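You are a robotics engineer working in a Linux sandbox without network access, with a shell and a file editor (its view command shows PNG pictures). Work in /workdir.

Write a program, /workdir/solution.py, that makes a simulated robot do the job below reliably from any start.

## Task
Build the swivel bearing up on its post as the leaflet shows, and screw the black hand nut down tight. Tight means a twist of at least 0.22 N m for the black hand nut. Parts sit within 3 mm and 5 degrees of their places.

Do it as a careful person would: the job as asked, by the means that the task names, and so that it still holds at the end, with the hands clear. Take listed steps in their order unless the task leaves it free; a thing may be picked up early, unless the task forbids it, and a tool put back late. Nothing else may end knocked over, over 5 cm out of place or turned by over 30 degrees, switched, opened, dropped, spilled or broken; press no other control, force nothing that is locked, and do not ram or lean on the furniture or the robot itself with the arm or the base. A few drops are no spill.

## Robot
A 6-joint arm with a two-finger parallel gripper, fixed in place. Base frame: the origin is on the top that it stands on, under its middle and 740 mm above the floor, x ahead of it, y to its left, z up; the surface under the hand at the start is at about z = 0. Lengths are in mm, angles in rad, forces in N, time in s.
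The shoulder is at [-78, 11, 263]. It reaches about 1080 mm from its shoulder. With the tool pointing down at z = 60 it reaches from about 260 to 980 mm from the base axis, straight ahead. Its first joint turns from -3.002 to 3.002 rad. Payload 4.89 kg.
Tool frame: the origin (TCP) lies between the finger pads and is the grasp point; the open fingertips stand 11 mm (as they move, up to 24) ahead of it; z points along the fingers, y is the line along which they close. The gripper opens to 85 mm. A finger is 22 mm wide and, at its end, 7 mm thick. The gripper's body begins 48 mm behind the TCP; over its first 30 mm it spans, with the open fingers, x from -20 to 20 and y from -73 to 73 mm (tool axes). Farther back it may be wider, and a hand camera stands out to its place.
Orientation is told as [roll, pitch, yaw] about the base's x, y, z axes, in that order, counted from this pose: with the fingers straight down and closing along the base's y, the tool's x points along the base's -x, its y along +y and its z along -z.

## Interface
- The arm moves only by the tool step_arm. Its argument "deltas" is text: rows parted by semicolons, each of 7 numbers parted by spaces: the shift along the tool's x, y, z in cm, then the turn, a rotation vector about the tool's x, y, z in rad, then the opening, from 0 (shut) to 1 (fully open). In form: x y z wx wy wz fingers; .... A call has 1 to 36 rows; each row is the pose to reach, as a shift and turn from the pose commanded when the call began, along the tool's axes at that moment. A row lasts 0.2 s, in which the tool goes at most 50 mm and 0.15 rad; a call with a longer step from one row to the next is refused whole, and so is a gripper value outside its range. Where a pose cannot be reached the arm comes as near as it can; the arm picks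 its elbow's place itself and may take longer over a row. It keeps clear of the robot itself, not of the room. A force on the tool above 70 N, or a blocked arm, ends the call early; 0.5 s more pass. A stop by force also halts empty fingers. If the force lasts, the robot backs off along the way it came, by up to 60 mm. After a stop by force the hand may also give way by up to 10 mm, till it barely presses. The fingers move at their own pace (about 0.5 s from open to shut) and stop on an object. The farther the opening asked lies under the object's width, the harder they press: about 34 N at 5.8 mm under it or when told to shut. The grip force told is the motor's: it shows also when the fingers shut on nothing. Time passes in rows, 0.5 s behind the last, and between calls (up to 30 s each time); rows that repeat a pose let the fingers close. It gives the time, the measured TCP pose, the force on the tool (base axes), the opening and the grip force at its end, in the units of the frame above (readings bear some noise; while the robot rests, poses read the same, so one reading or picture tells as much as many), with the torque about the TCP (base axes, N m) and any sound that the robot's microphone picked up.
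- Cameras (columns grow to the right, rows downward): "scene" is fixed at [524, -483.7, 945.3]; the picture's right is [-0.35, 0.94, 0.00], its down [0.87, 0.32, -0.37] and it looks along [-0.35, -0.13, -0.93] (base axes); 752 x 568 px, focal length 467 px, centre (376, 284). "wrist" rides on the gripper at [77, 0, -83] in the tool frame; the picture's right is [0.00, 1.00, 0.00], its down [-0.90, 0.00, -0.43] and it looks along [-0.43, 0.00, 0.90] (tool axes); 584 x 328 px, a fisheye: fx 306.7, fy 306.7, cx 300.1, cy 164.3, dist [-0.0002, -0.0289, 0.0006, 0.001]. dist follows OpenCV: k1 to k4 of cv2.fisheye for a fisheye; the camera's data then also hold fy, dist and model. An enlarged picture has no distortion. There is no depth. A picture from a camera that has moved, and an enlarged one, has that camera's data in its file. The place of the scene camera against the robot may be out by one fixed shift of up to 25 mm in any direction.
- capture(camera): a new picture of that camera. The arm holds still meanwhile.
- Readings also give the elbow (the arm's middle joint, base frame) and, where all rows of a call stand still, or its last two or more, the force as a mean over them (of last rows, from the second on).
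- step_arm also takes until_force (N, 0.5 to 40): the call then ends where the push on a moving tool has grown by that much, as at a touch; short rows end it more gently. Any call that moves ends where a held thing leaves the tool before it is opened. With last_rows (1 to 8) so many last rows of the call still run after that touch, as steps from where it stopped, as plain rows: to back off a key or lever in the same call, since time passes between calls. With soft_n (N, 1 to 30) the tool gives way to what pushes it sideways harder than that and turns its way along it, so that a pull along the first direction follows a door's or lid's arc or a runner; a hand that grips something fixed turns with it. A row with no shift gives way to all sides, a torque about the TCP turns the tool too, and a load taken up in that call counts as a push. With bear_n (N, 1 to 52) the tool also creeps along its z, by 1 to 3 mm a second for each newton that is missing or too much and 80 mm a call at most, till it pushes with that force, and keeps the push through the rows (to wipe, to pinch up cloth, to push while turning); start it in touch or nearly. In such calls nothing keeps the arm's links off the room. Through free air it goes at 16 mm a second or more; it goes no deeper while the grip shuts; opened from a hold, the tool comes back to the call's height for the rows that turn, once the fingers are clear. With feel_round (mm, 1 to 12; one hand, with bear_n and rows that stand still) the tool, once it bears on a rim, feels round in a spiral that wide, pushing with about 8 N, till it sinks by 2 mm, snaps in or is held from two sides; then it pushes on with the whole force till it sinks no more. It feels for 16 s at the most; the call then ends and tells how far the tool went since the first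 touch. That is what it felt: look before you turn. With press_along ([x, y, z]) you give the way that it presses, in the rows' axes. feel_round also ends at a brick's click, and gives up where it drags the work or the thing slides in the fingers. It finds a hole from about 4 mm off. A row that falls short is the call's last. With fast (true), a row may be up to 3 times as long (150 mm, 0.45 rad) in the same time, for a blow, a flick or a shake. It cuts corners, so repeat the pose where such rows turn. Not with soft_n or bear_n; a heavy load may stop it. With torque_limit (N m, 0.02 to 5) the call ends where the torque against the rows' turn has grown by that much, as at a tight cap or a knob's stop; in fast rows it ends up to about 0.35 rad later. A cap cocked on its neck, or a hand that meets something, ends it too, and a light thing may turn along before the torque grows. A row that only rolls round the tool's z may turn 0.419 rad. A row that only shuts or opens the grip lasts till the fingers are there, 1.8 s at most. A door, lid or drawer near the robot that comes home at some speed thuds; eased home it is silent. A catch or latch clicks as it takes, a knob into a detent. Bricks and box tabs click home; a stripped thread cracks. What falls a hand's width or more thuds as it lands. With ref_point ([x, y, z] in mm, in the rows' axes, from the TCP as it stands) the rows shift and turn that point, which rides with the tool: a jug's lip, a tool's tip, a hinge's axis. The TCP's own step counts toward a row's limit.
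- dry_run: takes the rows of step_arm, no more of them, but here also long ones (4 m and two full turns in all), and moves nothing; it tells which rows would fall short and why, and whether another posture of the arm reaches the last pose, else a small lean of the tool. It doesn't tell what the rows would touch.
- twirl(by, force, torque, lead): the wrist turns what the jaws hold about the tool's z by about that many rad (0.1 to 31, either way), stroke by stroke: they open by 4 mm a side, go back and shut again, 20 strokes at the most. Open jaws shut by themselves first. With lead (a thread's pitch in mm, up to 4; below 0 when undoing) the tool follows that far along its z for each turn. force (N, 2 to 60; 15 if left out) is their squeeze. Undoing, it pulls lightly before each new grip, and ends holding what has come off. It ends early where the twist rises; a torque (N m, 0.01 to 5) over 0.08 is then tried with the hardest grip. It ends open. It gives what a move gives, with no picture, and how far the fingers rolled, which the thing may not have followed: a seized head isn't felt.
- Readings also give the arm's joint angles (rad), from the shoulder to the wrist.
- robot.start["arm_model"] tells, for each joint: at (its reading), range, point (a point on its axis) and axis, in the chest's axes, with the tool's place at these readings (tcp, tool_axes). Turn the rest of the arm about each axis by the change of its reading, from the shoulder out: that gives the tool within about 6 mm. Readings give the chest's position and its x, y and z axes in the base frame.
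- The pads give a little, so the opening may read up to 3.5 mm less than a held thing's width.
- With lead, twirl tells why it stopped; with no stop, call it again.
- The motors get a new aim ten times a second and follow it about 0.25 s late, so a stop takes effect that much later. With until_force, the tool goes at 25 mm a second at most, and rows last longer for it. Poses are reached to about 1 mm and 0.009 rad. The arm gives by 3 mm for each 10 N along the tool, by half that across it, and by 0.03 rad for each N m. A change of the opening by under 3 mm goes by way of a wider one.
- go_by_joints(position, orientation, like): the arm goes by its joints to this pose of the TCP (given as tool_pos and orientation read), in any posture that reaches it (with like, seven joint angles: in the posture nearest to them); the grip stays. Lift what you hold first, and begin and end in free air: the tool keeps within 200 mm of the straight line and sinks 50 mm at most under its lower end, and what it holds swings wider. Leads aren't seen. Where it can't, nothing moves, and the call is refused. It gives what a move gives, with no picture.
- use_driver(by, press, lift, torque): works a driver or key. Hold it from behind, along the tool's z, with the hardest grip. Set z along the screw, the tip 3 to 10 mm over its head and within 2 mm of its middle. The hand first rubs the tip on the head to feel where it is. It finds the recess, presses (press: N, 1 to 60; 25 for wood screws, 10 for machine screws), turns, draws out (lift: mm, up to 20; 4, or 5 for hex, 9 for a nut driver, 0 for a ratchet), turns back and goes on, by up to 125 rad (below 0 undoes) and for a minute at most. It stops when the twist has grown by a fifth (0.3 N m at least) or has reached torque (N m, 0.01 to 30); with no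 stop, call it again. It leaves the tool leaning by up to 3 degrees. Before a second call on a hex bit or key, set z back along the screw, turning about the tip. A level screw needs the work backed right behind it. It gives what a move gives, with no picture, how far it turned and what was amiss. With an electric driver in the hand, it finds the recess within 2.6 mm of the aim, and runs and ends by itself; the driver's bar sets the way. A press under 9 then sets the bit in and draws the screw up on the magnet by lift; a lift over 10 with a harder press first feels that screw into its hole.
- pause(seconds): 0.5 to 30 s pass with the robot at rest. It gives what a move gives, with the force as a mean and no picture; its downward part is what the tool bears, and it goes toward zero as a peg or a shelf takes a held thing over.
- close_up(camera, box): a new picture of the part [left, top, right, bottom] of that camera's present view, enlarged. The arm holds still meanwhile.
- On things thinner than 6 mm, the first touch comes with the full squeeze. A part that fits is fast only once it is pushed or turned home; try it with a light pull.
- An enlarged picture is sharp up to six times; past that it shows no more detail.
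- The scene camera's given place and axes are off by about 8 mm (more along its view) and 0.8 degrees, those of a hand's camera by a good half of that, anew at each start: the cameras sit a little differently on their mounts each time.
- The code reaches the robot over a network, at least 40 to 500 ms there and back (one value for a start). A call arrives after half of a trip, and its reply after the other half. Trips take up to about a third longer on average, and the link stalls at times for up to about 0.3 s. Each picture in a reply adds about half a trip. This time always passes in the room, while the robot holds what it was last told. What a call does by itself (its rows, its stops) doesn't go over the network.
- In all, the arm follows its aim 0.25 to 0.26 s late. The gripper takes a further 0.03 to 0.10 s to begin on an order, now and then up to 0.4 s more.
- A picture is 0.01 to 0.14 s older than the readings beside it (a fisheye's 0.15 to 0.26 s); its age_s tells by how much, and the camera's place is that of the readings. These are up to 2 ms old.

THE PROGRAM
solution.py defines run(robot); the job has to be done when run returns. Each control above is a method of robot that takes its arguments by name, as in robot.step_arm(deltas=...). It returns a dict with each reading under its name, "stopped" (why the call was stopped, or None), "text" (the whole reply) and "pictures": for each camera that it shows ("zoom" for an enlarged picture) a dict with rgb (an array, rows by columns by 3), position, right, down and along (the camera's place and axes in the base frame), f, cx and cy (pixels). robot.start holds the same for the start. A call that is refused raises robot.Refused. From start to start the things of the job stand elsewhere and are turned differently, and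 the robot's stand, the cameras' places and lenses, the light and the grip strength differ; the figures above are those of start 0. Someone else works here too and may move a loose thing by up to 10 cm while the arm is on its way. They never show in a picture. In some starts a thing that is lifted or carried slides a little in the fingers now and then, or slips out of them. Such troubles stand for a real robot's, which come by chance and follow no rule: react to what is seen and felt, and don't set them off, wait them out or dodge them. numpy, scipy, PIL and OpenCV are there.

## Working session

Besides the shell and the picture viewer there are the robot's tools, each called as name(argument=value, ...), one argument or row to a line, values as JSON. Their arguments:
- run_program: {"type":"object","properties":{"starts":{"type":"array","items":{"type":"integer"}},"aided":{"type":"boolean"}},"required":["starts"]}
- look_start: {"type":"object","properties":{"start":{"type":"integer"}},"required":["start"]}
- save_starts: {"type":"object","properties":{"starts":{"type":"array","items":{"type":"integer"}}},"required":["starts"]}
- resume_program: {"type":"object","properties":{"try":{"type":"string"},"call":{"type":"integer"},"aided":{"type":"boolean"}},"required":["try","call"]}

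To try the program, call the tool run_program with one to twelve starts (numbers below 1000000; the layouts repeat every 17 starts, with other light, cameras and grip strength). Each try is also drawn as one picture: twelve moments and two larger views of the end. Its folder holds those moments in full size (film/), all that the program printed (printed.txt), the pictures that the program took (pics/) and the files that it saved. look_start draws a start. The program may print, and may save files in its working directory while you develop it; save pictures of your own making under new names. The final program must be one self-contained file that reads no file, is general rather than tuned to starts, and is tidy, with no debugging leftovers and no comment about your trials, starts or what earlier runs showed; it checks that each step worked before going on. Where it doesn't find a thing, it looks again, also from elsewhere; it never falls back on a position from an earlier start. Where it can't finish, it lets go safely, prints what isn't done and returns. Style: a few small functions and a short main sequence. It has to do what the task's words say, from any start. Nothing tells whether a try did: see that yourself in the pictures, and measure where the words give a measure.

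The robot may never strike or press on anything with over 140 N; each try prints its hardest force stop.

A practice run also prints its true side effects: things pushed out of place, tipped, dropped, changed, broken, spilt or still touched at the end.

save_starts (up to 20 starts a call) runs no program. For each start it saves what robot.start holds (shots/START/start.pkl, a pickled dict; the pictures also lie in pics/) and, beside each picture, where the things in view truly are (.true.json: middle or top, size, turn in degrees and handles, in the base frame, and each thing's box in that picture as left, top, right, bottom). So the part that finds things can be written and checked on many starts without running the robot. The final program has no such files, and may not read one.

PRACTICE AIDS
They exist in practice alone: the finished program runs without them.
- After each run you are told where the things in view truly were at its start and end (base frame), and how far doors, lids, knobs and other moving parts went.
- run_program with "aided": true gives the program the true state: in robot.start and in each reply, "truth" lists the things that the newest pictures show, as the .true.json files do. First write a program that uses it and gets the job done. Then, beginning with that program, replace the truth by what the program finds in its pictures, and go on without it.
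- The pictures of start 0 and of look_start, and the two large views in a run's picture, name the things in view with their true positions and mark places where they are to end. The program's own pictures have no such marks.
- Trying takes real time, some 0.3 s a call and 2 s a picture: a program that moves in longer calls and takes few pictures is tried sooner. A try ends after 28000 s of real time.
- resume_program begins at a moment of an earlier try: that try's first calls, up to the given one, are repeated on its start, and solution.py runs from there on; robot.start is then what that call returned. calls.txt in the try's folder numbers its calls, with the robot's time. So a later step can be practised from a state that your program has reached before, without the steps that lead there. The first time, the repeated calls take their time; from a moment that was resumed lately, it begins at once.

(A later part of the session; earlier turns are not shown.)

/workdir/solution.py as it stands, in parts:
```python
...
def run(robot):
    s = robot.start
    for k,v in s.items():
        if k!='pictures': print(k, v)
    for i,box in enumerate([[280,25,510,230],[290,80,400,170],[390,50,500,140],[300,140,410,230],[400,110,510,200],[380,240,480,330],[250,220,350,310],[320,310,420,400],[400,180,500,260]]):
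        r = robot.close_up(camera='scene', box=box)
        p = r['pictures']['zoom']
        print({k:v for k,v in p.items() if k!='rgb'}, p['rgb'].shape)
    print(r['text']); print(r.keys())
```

View /workdir/runs/002_start0/pics/001_zoom.png

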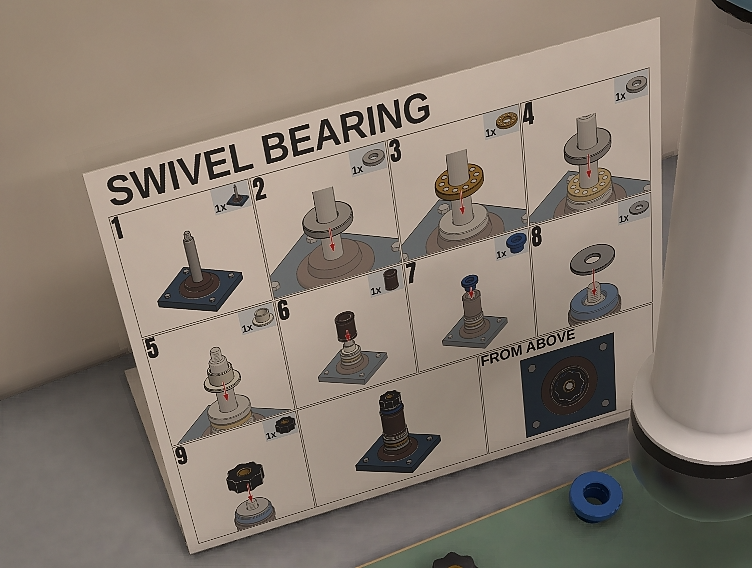

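View /workdir/runs/002_start0/pics/002_zoom.png

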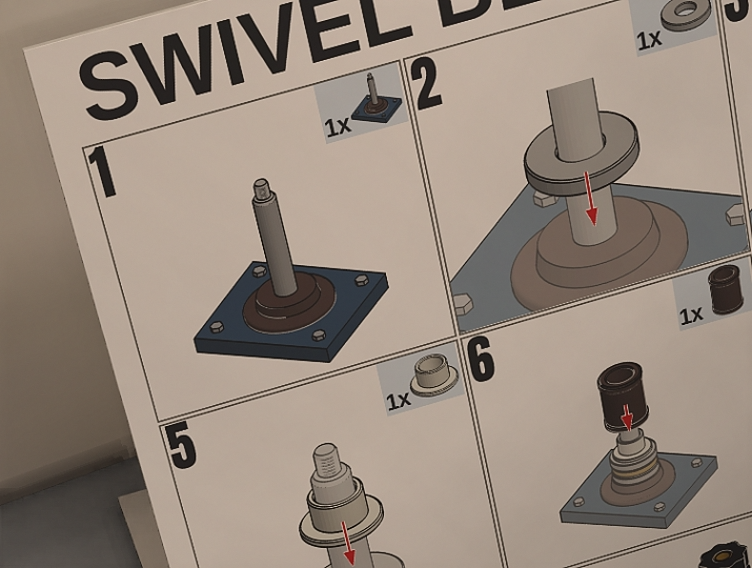

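View /workdir/runs/002_start0/pics/003_zoom.png

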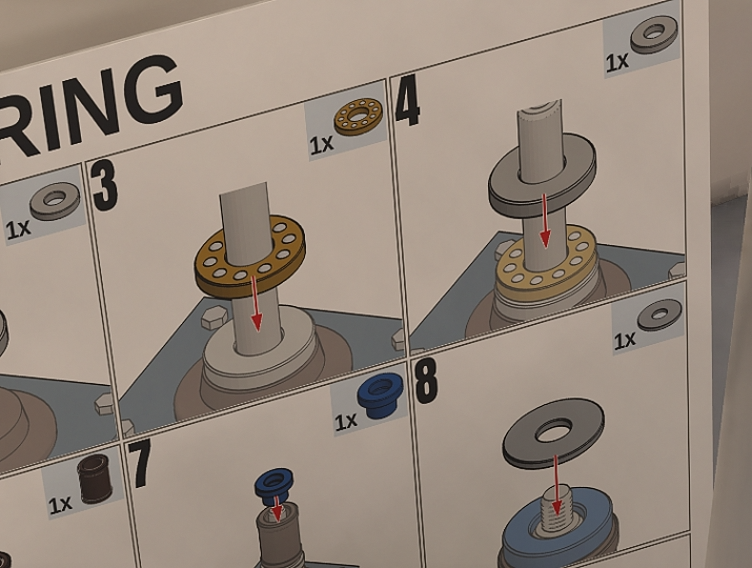

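View /workdir/runs/002_start0/pics/004_zoom.png

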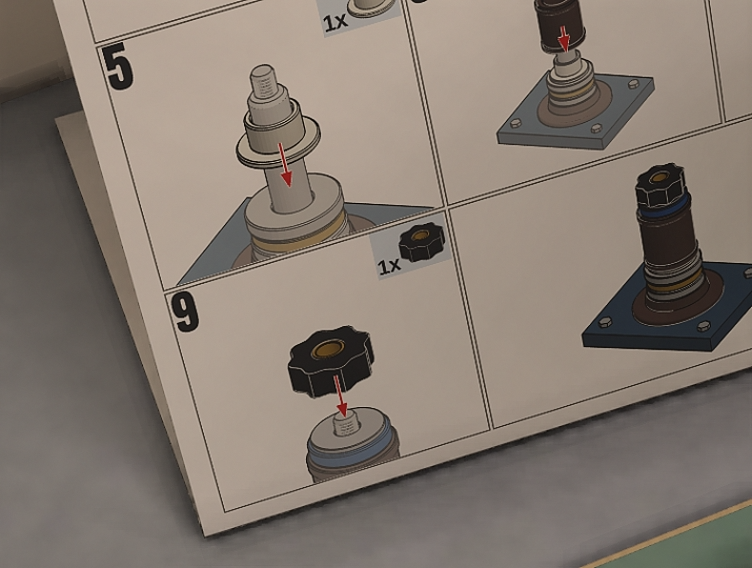

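View /workdir/runs/002_start0/pics/005_zoom.png

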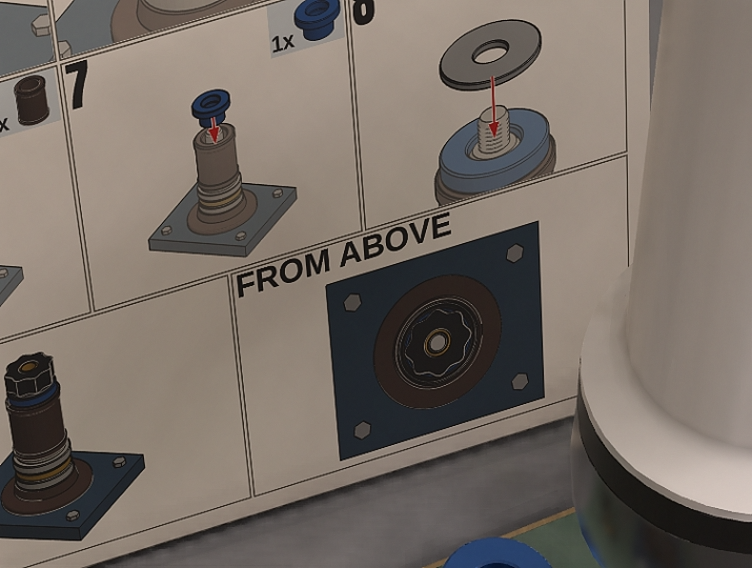

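View /workdir/runs/002_start0/pics/006_zoom.png

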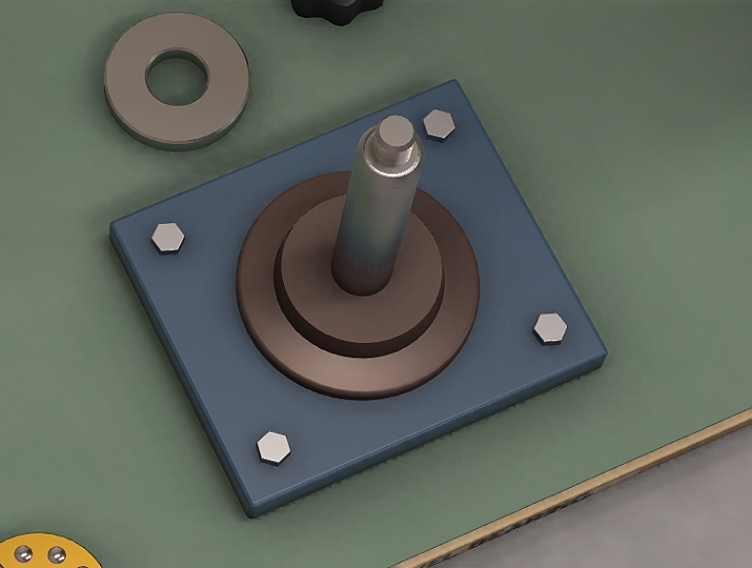

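View /workdir/runs/002_start0/pics/007_zoom.png

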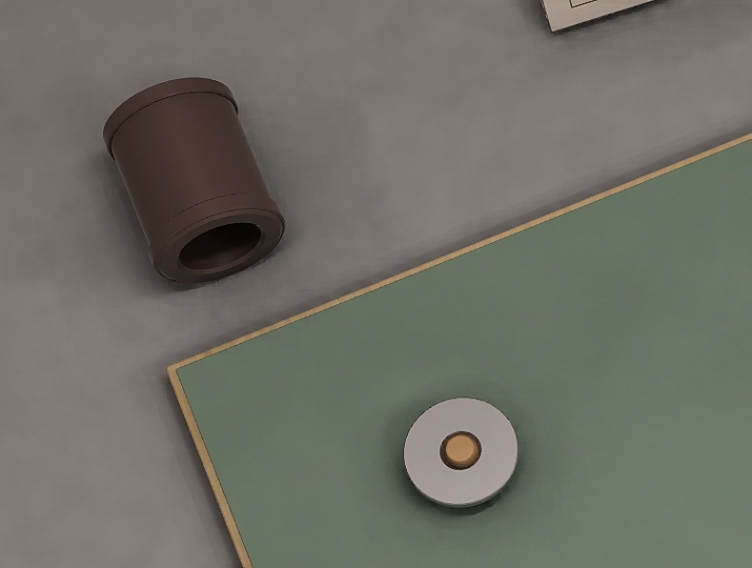

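View /workdir/runs/002_start0/pics/008_zoom.png

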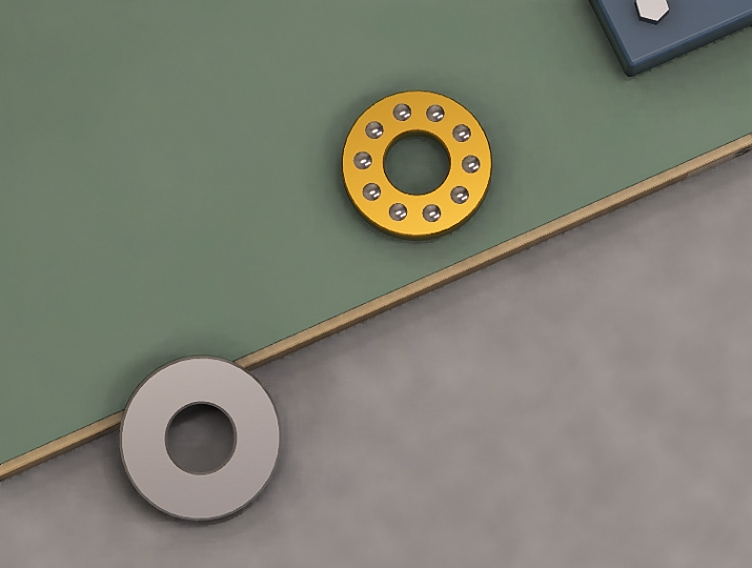

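```bash
cd /workdir; python3 - <<'E'
import json,pickle,cv2,numpy as np
ims=[]
for s in range(17):
    d=pickle.load(open(f'shots/{s}/start.pkl','rb'))
    print('==',s,d['tool_pos'],d['orientation'],d['joint angles'],d['chest position'], 'cam',d['pictures']['scene']['position'],d['pictures']['scene']['f'], d['pictures']['scene']['rgb'].shape, d['pictures']['wrist']['f'])
    t=json.load(open(f'shots/{s}/pics/000_scene.true.json'))['things']
    t2=json.load(open(f'shots/{s}/pics/000_wrist.true.json'))['things']
    seen=[(x['name'],x['centre']) for x in t]
    for x in t+[y for y in t2 if (y['name'],y['centre']) not in seen]:
        print('  ',x['name'],x['centre'],x['size'],x['yaw'],x['tilt'],x['foot_top_z'])
    im=d['pictures']['scene']['rgb'][:,:,::-1].copy()
    cv2.putText(im,str(s),(10,30),0,1,(0,0,255),2)
    ims.append(im)
ims+= [np.zeros_like(ims[0])]*3
for k in range(5):
    g=ims[4*k:4*k+4]
    cv2.imwrite(f'pics/m{k}.png',np.vstack([np.hstack(g[:2]),np.hstack(g[2:])]))
E
```

```text
== 0 [-103.4, -374.5, 370.0] [-0.002, 0.0, 0.0] [1.494, -1.66, 0.0, 1.501, -0.161, 1.571, 1.492] [-0.0, -0.0, 262.9] cam [ 524.  -483.7  945.3] 467.0 (568, 752, 3) 306.7
   steel bearing race [95.0, -598.0, 15.0] [50.0, 50.0, 8.0] 144.0 0 [11.0, 19.0]
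   brass ball cage [285.0, -576.0, 16.0] [48.0, 48.0, 9.0] 73.0 0 [11.0, 20.0]
   steel bearing race [389.0, -608.0, 11.0] [50.0, 50.0, 8.0] 161.0 17 [-3.0, 24.0]
   brown swivel hub [186.0, -857.0, 22.0] [44.0, 44.0, 56.0] 135.0 90 [-8.0, 52.0]
   blue upper bush [-70.0, -480.0, 23.0] [42.0, 42.0, 24.0] -63.0 0 [11.0, 35.0]
   wide top washer [244.0, -732.0, 22.0] [38.0, 38.0, 3.0] -45.0 0 [20.0, 23.0]
   black hand nut [35.0, -562.0, 19.0] [40.0, 40.0, 16.0] 118.0 0 [11.0, 27.0]
   swivel leaflet [-128.0, -673.0, 133.0] [420.0, 193.0, 265.0] 130.0 0 [0.0, 265.0]
   swivel post [149.0, -516.0, 79.0] [130.0, 110.0, 136.0] 135.0 0 [11.0, 147.0]
== 1 [378.6, -288.6, 272.8] [0.0, 0.0, 0.0] [-1.052, -0.105, 0.0, 2.126, 2.023, 1.571, -1.052] [-0.1, 0.1, 263.0] cam [-423.8  140.2  808.9] 780.3 (568, 752, 3) 306.7
   steel bearing race [779.0, -195.0, 12.0] [50.0, 50.0, 8.0] 68.0 20 [-3.0, 27.0]
   brass ball cage [362.0, -385.0, 16.0] [48.0, 48.0, 9.0] -4.0 0 [11.0, 20.0]
   steel bearing race [443.0, -380.0, 15.0] [50.0, 50.0, 8.0] -119.0 0 [11.0, 19.0]
   white lower bush [334.0, -316.0, 21.0] [42.0, 42.0, 20.0] -115.0 0 [11.0, 31.0]
   brown swivel hub [584.0, -205.0, 39.0] [44.0, 44.0, 56.0] 19.0 0 [11.0, 67.0]
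   blue upper bush [620.0, -349.0, 23.0] [42.0, 42.0, 24.0] -142.0 0 [11.0, 35.0]
   wide top washer [690.0, -345.0, 22.0] [38.0, 38.0, 3.0] 0.0 0 [20.0, 23.0]
   black hand nut [256.0, -406.0, 19.0] [40.0, 40.0, 16.0] -120.0 0 [11.0, 27.0]
   swivel post [470.0, -260.0, 79.0] [130.0, 110.0, 136.0] -180.0 0 [11.0, 147.0]
   swivel job board [470.0, -295.0, 13.0] [600.0, 250.0, 25.0] -180.0 0 [0.0, 25.0]
   swivel leaflet [552.0, -550.0, 133.0] [420.0, 193.0, 265.0] -180.0 0 [0.0, 265.0]
== 2 [389.0, -238.6, 357.5] [0.0, 0.0, 0.0] [-0.963, -0.239, 0.0, 2.007, 1.768, 1.571, -0.963] [-0.0, 0.1, 263.1] cam [688.2  93.5 988.4] 573.3 (568, 752, 3) 306.7
   steel bearing race [429.0, -237.0, 15.0] [50.0, 50.0, 8.0] 57.0 0 [11.0, 19.0]
   brass ball cage [230.0, -246.0, 16.0] [48.0, 48.0, 9.0] -82.0 0 [11.0, 20.0]
   steel bearing race [739.0, -273.0, 14.0] [50.0, 50.0, 8.0] 12.0 27 [-3.0, 31.0]
   white lower bush [312.0, -216.0, 21.0] [42.0, 42.0, 20.0] 19.0 0 [11.0, 31.0]
   brown swivel hub [652.0, 12.0, 28.0] [44.0, 44.0, 56.0] 72.0 0 [0.0, 56.0]
   blue upper bush [545.0, -200.0, 23.0] [42.0, 42.0, 24.0] -177.0 0 [11.0, 35.0]
   wide top washer [690.0, -195.0, 22.0] [38.0, 38.0, 3.0] 0.0 0 [20.0, 23.0]
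   black hand nut [364.0, -6.0, 14.0] [40.0, 40.0, 16.0] -140.0 21 [-3.0, 32.0]
   swivel leaflet [438.0, -423.0, 133.0] [420.0, 193.0, 265.0] 179.0 0 [0.0, 265.0]
   swivel post [470.0, -110.0, 79.0] [130.0, 110.0, 136.0] -180.0 0 [11.0, 147.0]
   swivel job board [470.0, -145.0, 13.0] [600.0, 250.0, 25.0] -180.0 0 [0.0, 25.0]
== 3 [370.2, -437.6, 302.0] [0.0, 0.0, 0.0] [-1.206, 0.126, 0.0, 1.812, 1.937, 1.571, -1.208] [-0.1, 0.2, 263.2] cam [ 907.1  447.8 1162. ] 780.3 (568, 752, 3) 306.7
   steel bearing race [580.0, -146.0, 15.0] [50.0, 50.0, 8.0] -9.0 0 [11.0, 19.0]
   brass ball cage [278.0, -219.0, 16.0] [48.0, 48.0, 9.0] -78.0 0 [11.0, 20.0]
   steel bearing race [583.0, 46.0, 4.0] [50.0, 50.0, 8.0] -24.0 0 [0.0, 8.0]
   white lower bush [186.0, -334.0, 21.0] [42.0, 42.0, 20.0] 46.0 0 [11.0, 31.0]
   brown swivel hub [628.0, -265.0, 39.0] [44.0, 44.0, 56.0] 140.0 0 [11.0, 67.0]
   blue upper bush [341.0, -104.0, 12.0] [42.0, 42.0, 24.0] -45.0 0 [0.0, 24.0]
   wide top washer [690.0, -295.0, 22.0] [38.0, 38.0, 3.0] 0.0 0 [20.0, 23.0]
   black hand nut [444.0, -364.0, 19.0] [40.0, 40.0, 16.0] -125.0 0 [11.0, 27.0]
   swivel leaflet [434.0, -514.0, 133.0] [420.0, 193.0, 265.0] -179.0 0 [0.0, 265.0]
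   swivel job board [470.0, -245.0, 13.0] [600.0, 250.0, 25.0] -180.0 0 [0.0, 25.0]
   swivel post [470.0, -210.0, 79.0] [130.0, 110.0, 136.0] -180.0 0 [11.0, 147.0]
== 4 [394.2, -482.2, 315.6] [0.0, 0.0, 0.0] [-1.196, 0.232, 0.0, 1.648, 1.88, 1.571, -1.196] [0.1, 0.0, 263.2] cam [593.5 179.6 952. ] 650.6 (568, 752, 3) 306.7
   steel bearing race [681.0, -57.0, 11.0] [50.0, 50.0, 8.0] -167.0 18 [-2.0, 24.0]
   brass ball cage [209.0, -291.0, 16.0] [48.0, 48.0, 9.0] -87.0 0 [11.0, 20.0]
   steel bearing race [773.0, -132.0, 14.0] [50.0, 50.0, 8.0] 138.0 26 [-5.0, 33.0]
   white lower bush [390.0, -53.0, 16.0] [42.0, 42.0, 20.0] 136.0 19 [-3.0, 35.0]
   brown swivel hub [820.0, -290.0, 21.0] [44.0, 44.0, 56.0] 90.0 90 [-6.0, 48.0]
   blue upper bush [529.0, -285.0, 23.0] [42.0, 42.0, 24.0] 99.0 0 [11.0, 35.0]
   wide top washer [690.0, -245.0, 22.0] [38.0, 38.0, 3.0] 0.0 0 [20.0, 23.0]
   black hand nut [275.0, -202.0, 19.0] [40.0, 40.0, 16.0] -10.0 0 [11.0, 27.0]
   swivel leaflet [516.0, -472.0, 133.0] [420.0, 193.0, 265.0] -178.0 0 [0.0, 265.0]
   swivel job board [470.0, -195.0, 13.0] [600.0, 250.0, 25.0] 180.0 0 [0.0, 25.0]
   swivel post [470.0, -160.0, 79.0] [130.0, 110.0, 136.0] 180.0 0 [11.0, 147.0]
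== 5 [567.5, 136.9, 346.6] [0.0, 0.0, -0.001] [0.005, 0.068, 0.0, 1.756, 1.824, 1.571, 0.007] [0.0, -0.0, 262.9] cam [ 317.2  -16.6 1015.9] 606.7 (568, 752, 3) 306.7
   steel bearing race [665.0, -172.0, 15.0] [50.0, 50.0, 8.0] -75.0 0 [11.0, 19.0]
   brass ball cage [205.0, -162.0, 16.0] [48.0, 48.0, 9.0] 86.0 0 [11.0, 20.0]
   steel bearing race [494.0, -233.0, 15.0] [50.0, 50.0, 8.0] -31.0 0 [11.0, 19.0]
   white lower bush [185.0, -89.0, 10.0] [42.0, 42.0, 20.0] -169.0 0 [0.0, 20.0]
   brown swivel hub [376.0, -93.0, 33.0] [44.0, 44.0, 56.0] -152.0 16 [-2.0, 67.0]
   blue upper bush [93.0, -332.0, 23.0] [42.0, 42.0, 24.0] -118.0 0 [11.0, 35.0]
   wide top washer [590.0, -295.0, 22.0] [38.0, 38.0, 3.0] 0.0 0 [20.0, 23.0]
   black hand nut [384.0, -375.0, 17.0] [40.0, 40.0, 16.0] -112.0 34 [-4.0, 38.0]
== 6 [177.7, -558.3, 292.7] [0.0, 0.0, 0.0] [-1.6, 0.213, 0.0, 1.733, 1.946, 1.571, -1.6] [-0.1, 0.1, 263.0] cam [540.4  89.5 976. ] 542.6 (568, 752, 3) 306.7
   steel bearing race [416.0, -396.0, 15.0] [50.0, 50.0, 8.0] -66.0 0 [11.0, 19.0]
   brass ball cage [184.0, -220.0, 16.0] [48.0, 48.0, 9.0] -129.0 0 [11.0, 20.0]
   steel bearing race [599.0, -162.0, 12.0] [50.0, 50.0, 8.0] 153.0 21 [-3.0, 28.0]
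   white lower bush [191.0, -146.0, 10.0] [42.0, 42.0, 20.0] 173.0 0 [0.0, 20.0]
   brown swivel hub [731.0, -229.0, 21.0] [44.0, 44.0, 56.0] -90.0 90 [-6.0, 48.0]
   blue upper bush [294.0, -370.0, 23.0] [42.0, 42.0, 24.0] -89.0 0 [11.0, 35.0]
   wide top washer [590.0, -345.0, 22.0] [38.0, 38.0, 3.0] 0.0 0 [20.0, 23.0]
   black hand nut [185.0, -357.0, 19.0] [40.0, 40.0, 16.0] 87.0 0 [11.0, 27.0]
   swivel leaflet [347.0, -561.0, 133.0] [420.0, 193.0, 265.0] 179.0 0 [0.0, 265.0]
   swivel job board [370.0, -295.0, 13.0] [600.0, 250.0, 25.0] 180.0 0 [0.0, 25.0]
   swivel post [370.0, -260.0, 79.0] [130.0, 110.0, 136.0] 180.0 0 [11.0, 147.0]
== 7 [430.5, -195.0, 291.0] [-0.002, 0.002, 0.0] [-0.81, -0.155, 0.0, 2.117, 1.963, 1.573, -0.81] [0.1, 0.1, 262.9] cam [505.9 200.3 971.3] 627.3 (568, 752, 3) 306.7
   steel bearing race [415.0, 16.0, 4.0] [50.0, 50.0, 8.0] 46.0 0 [0.0, 8.0]
   brass ball cage [245.0, -18.0, 15.0] [48.0, 48.0, 9.0] 173.0 28 [-2.0, 32.0]
   steel bearing race [481.0, -244.0, 15.0] [50.0, 50.0, 8.0] -160.0 0 [11.0, 19.0]
   white lower bush [264.0, -204.0, 21.0] [42.0, 42.0, 20.0] -119.0 0 [11.0, 31.0]
   brown swivel hub [647.0, -110.0, 39.0] [44.0, 44.0, 56.0] 155.0 0 [11.0, 67.0]
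   blue upper bush [157.0, -239.0, 23.0] [42.0, 42.0, 24.0] -145.0 0 [11.0, 35.0]
   wide top washer [640.0, -195.0, 22.0] [38.0, 38.0, 3.0] 0.0 0 [20.0, 23.0]
   black hand nut [375.0, -209.0, 19.0] [40.0, 40.0, 16.0] -165.0 0 [11.0, 27.0]
   swivel post [420.0, -110.0, 79.0] [130.0, 110.0, 136.0] -180.0 0 [11.0, 147.0]
   swivel job board [420.0, -145.0, 13.0] [600.0, 250.0, 25.0] -180.0 0 [0.0, 25.0]
   swivel leaflet [489.0, -399.0, 133.0] [420.0, 193.0, 265.0] -178.0 0 [0.0, 265.0]
== 8 [368.3, -245.6, 283.5] [0.0, 0.0, 0.0] [-1.019, -0.215, 0.0, 2.185, 1.97, 1.571, -1.019] [0.0, 0.1, 263.0] cam [928.1 359.8 824. ] 780.3 (568, 752, 3) 306.7
   steel bearing race [551.0, 23.0, 4.0] [50.0, 50.0, 8.0] 120.0 0 [0.0, 8.0]
   brass ball cage [326.0, -103.0, 16.0] [48.0, 48.0, 9.0] -22.0 0 [11.0, 20.0]
   steel bearing race [755.0, -194.0, 15.0] [50.0, 50.0, 8.0] -112.0 0 [11.0, 19.0]
   white lower bush [489.0, -62.0, 18.0] [42.0, 42.0, 20.0] 103.0 27 [-2.0, 38.0]
   brown swivel hub [523.0, -271.0, 39.0] [44.0, 44.0, 56.0] -69.0 0 [11.0, 67.0]
   blue upper bush [402.0, -310.0, 23.0] [42.0, 42.0, 24.0] 143.0 0 [11.0, 35.0]
   wide top washer [690.0, -245.0, 22.0] [38.0, 38.0, 3.0] 0.0 0 [20.0, 23.0]
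   black hand nut [278.0, -259.0, 19.0] [40.0, 40.0, 16.0] -61.0 0 [11.0, 27.0]
   swivel post [470.0, -160.0, 79.0] [130.0, 110.0, 136.0] 180.0 0 [11.0, 147.0]
   swivel job board [470.0, -195.0, 13.0] [600.0, 250.0, 25.0] 180.0 0 [0.0, 25.0]
   swivel leaflet [406.0, -483.0, 133.0] [420.0, 193.0, 265.0] -180.0 0 [0.0, 265.0]
== 9 [595.8, -104.4, 281.5] [0.0, 0.0, 0.0] [-0.44, 0.166, 0.0, 1.82, 1.988, 1.571, -0.44] [0.0, 0.0, 262.7] cam [-106.   111.1  773.9] 732.5 (568, 752, 3) 306.7
   steel bearing race [697.0, -103.0, 15.0] [50.0, 50.0, 8.0] 129.0 0 [11.0, 19.0]
   brass ball cage [386.0, -220.0, 16.0] [48.0, 48.0, 9.0] 91.0 0 [11.0, 20.0]
   steel bearing race [582.0, -13.0, 13.0] [50.0, 50.0, 8.0] -87.0 21 [-1.0, 26.0]
   white lower bush [426.0, -12.0, 18.0] [42.0, 42.0, 20.0] 103.0 27 [-2.0, 38.0]
   brown swivel hub [713.0, -183.0, 39.0] [44.0, 44.0, 56.0] -53.0 0 [11.0, 67.0]
   blue upper bush [251.0, -143.0, 23.0] [42.0, 42.0, 24.0] -68.0 0 [11.0, 35.0]
   wide top washer [640.0, -195.0, 22.0] [38.0, 38.0, 3.0] 0.0 0 [20.0, 23.0]
   black hand nut [483.0, -212.0, 19.0] [40.0, 40.0, 16.0] 3.0 0 [11.0, 27.0]
   swivel post [420.0, -110.0, 79.0] [130.0, 110.0, 136.0] 180.0 0 [11.0, 147.0]
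   swivel job board [420.0, -145.0, 13.0] [600.0, 250.0, 25.0] 180.0 0 [0.0, 25.0]
   swivel leaflet [348.0, -406.0, 133.0] [420.0, 193.0, 265.0] -179.0 0 [0.0, 265.0]
== 10 [443.0, -222.8, 313.9] [0.0, 0.0, 0.0] [-0.834, -0.113, 0.0, 2.019, 1.908, 1.571, -0.834] [0.1, -0.0, 262.8] cam [-491.5  291.4  765.7] 780.3 (568, 752, 3) 306.7
   steel bearing race [688.0, -61.0, 4.0] [50.0, 50.0, 8.0] -170.0 0 [0.0, 8.0]
   brass ball cage [271.0, -11.0, 5.0] [48.0, 48.0, 9.0] 24.0 0 [0.0, 9.0]
   steel bearing race [717.0, -356.0, 15.0] [50.0, 50.0, 8.0] 139.0 0 [11.0, 19.0]
   white lower bush [390.0, -311.0, 21.0] [42.0, 42.0, 20.0] -70.0 0 [11.0, 31.0]
   brown swivel hub [572.0, -266.0, 39.0] [44.0, 44.0, 56.0] -89.0 0 [11.0, 67.0]
   blue upper bush [220.0, -369.0, 23.0] [42.0, 42.0, 24.0] 173.0 0 [11.0, 35.0]
   wide top washer [640.0, -295.0, 22.0] [38.0, 38.0, 3.0] 0.0 0 [20.0, 23.0]
   black hand nut [299.0, -275.0, 19.0] [40.0, 40.0, 16.0] 158.0 0 [11.0, 27.0]
   swivel post [420.0, -210.0, 79.0] [130.0, 110.0, 136.0] -180.0 0 [11.0, 147.0]
   swivel job board [420.0, -245.0, 13.0] [600.0, 250.0, 25.0] -180.0 0 [0.0, 25.0]
   swivel leaflet [355.0, -528.0, 133.0] [420.0, 193.0, 265.0] 179.0 0 [0.0, 265.0]
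== 11 [437.1, -385.5, 317.5] [0.0, 0.0, 0.0] [-1.047, 0.12, 0.0, 1.777, 1.897, 1.571, -1.049] [-0.1, -0.1, 263.1] cam [805.  355.8 772.9] 642.3 (568, 752, 3) 306.7
   steel bearing race [543.0, -255.0, 15.0] [50.0, 50.0, 8.0] 86.0 0 [11.0, 19.0]
   brass ball cage [134.0, -268.0, 16.0] [48.0, 48.0, 9.0] 53.0 0 [11.0, 20.0]
   steel bearing race [547.0, -174.0, 15.0] [50.0, 50.0, 8.0] 113.0 0 [11.0, 19.0]
   white lower bush [411.0, -235.0, 21.0] [42.0, 42.0, 20.0] 154.0 0 [11.0, 31.0]
   brown swivel hub [626.0, 8.0, 28.0] [44.0, 44.0, 56.0] 30.0 0 [0.0, 56.0]
   blue upper bush [341.0, 13.0, 12.0] [42.0, 42.0, 24.0] -26.0 0 [0.0, 24.0]
   wide top washer [640.0, -195.0, 22.0] [38.0, 38.0, 3.0] 0.0 0 [20.0, 23.0]
   black hand nut [304.0, -275.0, 17.0] [40.0, 40.0, 16.0] -87.0 33 [-1.0, 35.0]
   swivel leaflet [460.0, -414.0, 133.0] [420.0, 193.0, 265.0] 179.0 0 [0.0, 265.0]
   swivel job board [420.0, -145.0, 13.0] [600.0, 250.0, 25.0] 180.0 0 [0.0, 25.0]
   swivel post [420.0, -110.0, 79.0] [130.0, 110.0, 136.0] 180.0 0 [11.0, 147.0]
== 12 [459.9, 106.9, 319.1] [0.0, 0.0, 0.0] [-0.068, -0.194, 0.0, 2.073, 1.88, 1.571, -0.068] [-0.0, 0.1, 263.1] cam [922.5 269.5 770.3] 780.3 (568, 752, 3) 306.7
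   steel bearing race [782.0, -242.0, 11.0] [50.0, 50.0, 8.0] -95.0 18 [-1.0, 24.0]
   brass ball cage [453.0, -307.0, 16.0] [48.0, 48.0, 9.0] -8.0 0 [11.0, 20.0]
   steel bearing race [641.0, -121.0, 15.0] [50.0, 50.0, 8.0] 148.0 0 [11.0, 19.0]
   white lower bush [162.0, -330.0, 18.0] [42.0, 42.0, 20.0] -15.0 28 [-3.0, 39.0]
   brown swivel hub [349.0, -362.0, 39.0] [44.0, 44.0, 56.0] -162.0 0 [11.0, 67.0]
   blue upper bush [254.0, -365.0, 23.0] [42.0, 42.0, 24.0] 52.0 0 [11.0, 35.0]
   wide top washer [690.0, -295.0, 22.0] [38.0, 38.0, 3.0] 0.0 0 [20.0, 23.0]
   black hand nut [333.0, -276.0, 19.0] [40.0, 40.0, 16.0] -4.0 0 [11.0, 27.0]
   swivel post [470.0, -210.0, 79.0] [130.0, 110.0, 136.0] -180.0 0 [11.0, 147.0]
== 13 [449.6, 51.5, 289.8] [0.0, 0.0, 0.0] [-0.216, -0.225, 0.0, 2.175, 1.951, 1.571, -0.216] [-0.2, 0.1, 263.0] cam [-194.9   -2.7  708.9] 780.3 (568, 752, 3) 306.7
   steel bearing race [741.0, -64.0, 13.0] [50.0, 50.0, 8.0] -29.0 22 [-4.0, 29.0]
   brass ball cage [332.0, -323.0, 15.0] [48.0, 48.0, 9.0] 178.0 27 [-1.0, 30.0]
   steel bearing race [577.0, 6.0, 4.0] [50.0, 50.0, 8.0] 137.0 0 [0.0, 8.0]
   white lower bush [332.0, -63.0, 19.0] [42.0, 42.0, 20.0] 52.0 29 [-4.0, 41.0]
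   brown swivel hub [491.0, -36.0, 28.0] [44.0, 44.0, 56.0] 156.0 0 [0.0, 56.0]
   blue upper bush [212.0, -313.0, 23.0] [42.0, 42.0, 24.0] 131.0 0 [11.0, 35.0]
   wide top washer [690.0, -245.0, 22.0] [38.0, 38.0, 3.0] 0.0 0 [20.0, 23.0]
   black hand nut [466.0, -275.0, 19.0] [40.0, 40.0, 16.0] -166.0 0 [11.0, 27.0]
   swivel post [470.0, -160.0, 79.0] [130.0, 110.0, 136.0] 180.0 0 [11.0, 147.0]
   swivel job board [470.0, -195.0, 13.0] [600.0, 250.0, 25.0] 180.0 0 [0.0, 25.0]
== 14 [495.9, -405.0, 291.0] [0.0, 0.0, 0.0] [-0.976, 0.271, 0.0, 1.665, 1.936, 1.571, -0.976] [0.2, 0.0, 263.1] cam [943.1 163.  773.7] 696.2 (568, 752, 3) 306.7
   steel bearing race [744.0, -174.0, 15.0] [50.0, 50.0, 8.0] -64.0 0 [11.0, 19.0]
   brass ball cage [307.0, -309.0, 16.0] [48.0, 48.0, 9.0] 168.0 0 [11.0, 20.0]
   steel bearing race [695.0, -269.0, 15.0] [50.0, 50.0, 8.0] 64.0 0 [11.0, 19.0]
   white lower bush [286.0, -161.0, 18.0] [42.0, 42.0, 20.0] -16.0 26 [-3.0, 38.0]
   brown swivel hub [422.0, -372.0, 39.0] [44.0, 44.0, 56.0] 46.0 0 [11.0, 67.0]
   blue upper bush [639.0, -414.0, 23.0] [42.0, 42.0, 24.0] -87.0 0 [11.0, 35.0]
   wide top washer [690.0, -345.0, 22.0] [38.0, 38.0, 3.0] 0.0 0 [20.0, 23.0]
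   black hand nut [218.0, -389.0, 19.0] [40.0, 40.0, 16.0] -117.0 0 [11.0, 27.0]
   swivel leaflet [444.0, -560.0, 133.0] [420.0, 193.0, 265.0] 178.0 0 [0.0, 265.0]
   swivel post [470.0, -260.0, 79.0] [130.0, 110.0, 136.0] -180.0 0 [11.0, 147.0]
   swivel job board [470.0, -295.0, 13.0] [600.0, 250.0, 25.0] -180.0 0 [0.0, 25.0]
== 15 [508.2, -74.9, 335.4] [0.0, -0.001, 0.0] [-0.464, -0.099, 0.0, 1.951, 1.85, 1.571, -0.464] [0.1, -0.1, 262.9] cam [ 569.8  198.7 1349.8] 780.3 (568, 752, 3) 306.7
   steel bearing race [756.0, -279.0, 15.0] [50.0, 50.0, 8.0] -154.0 0 [11.0, 19.0]
   brass ball cage [168.0, -304.0, 15.0] [48.0, 48.0, 9.0] -84.0 28 [-2.0, 31.0]
   steel bearing race [685.0, -60.0, 12.0] [50.0, 50.0, 8.0] 170.0 20 [-2.0, 25.0]
   white lower bush [432.0, -49.0, 10.0] [42.0, 42.0, 20.0] 47.0 0 [0.0, 20.0]
   brown swivel hub [758.0, -197.0, 39.0] [44.0, 44.0, 56.0] -54.0 0 [11.0, 67.0]
   blue upper bush [505.0, -265.0, 23.0] [42.0, 42.0, 24.0] 155.0 0 [11.0, 35.0]
   wide top washer [690.0, -245.0, 22.0] [38.0, 38.0, 3.0] 0.0 0 [20.0, 23.0]
   black hand nut [333.0, -316.0, 19.0] [40.0, 40.0, 16.0] 2.0 0 [11.0, 27.0]
   swivel post [470.0, -160.0, 79.0] [130.0, 110.0, 136.0] 180.0 0 [11.0, 147.0]
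   swivel job board [470.0, -195.0, 13.0] [600.0, 250.0, 25.0] 180.0 0 [0.0, 25.0]
== 16 [523.9, -348.2, 316.2] [0.0, 0.0, 0.0] [-0.876, 0.216, 0.0, 1.665, 1.881, 1.571, -0.876] [0.1, -0.1, 263.0] cam [-80.5 -18.7 614.2] 780.3 (568, 752, 3) 306.7
   steel bearing race [704.0, -268.0, 15.0] [50.0, 50.0, 8.0] -137.0 0 [11.0, 19.0]
   brass ball cage [432.0, -93.0, 5.0] [48.0, 48.0, 9.0] -97.0 0 [0.0, 9.0]
   steel bearing race [515.0, -370.0, 15.0] [50.0, 50.0, 8.0] 83.0 0 [11.0, 19.0]
   white lower bush [423.0, -407.0, 21.0] [42.0, 42.0, 20.0] -1.0 0 [11.0, 31.0]
   brown swivel hub [820.0, -468.0, 22.0] [44.0, 44.0, 56.0] -177.0 90 [-8.0, 52.0]
   blue upper bush [321.0, -361.0, 23.0] [42.0, 42.0, 24.0] -111.0 0 [11.0, 35.0]
   wide top washer [690.0, -345.0, 22.0] [38.0, 38.0, 3.0] 0.0 0 [20.0, 23.0]
   black hand nut [273.0, -295.0, 19.0] [40.0, 40.0, 16.0] 106.0 0 [11.0, 27.0]
   swivel post [470.0, -260.0, 79.0] [130.0, 110.0, 136.0] -180.0 0 [11.0, 147.0]
   swivel job board [470.0, -295.0, 13.0] [600.0, 250.0, 25.0] -180.0 0 [0.0, 25.0]
   swivel leaflet [458.0, -565.0, 133.0] [420.0, 193.0, 265.0] 175.0 0 [0.0, 265.0]
```

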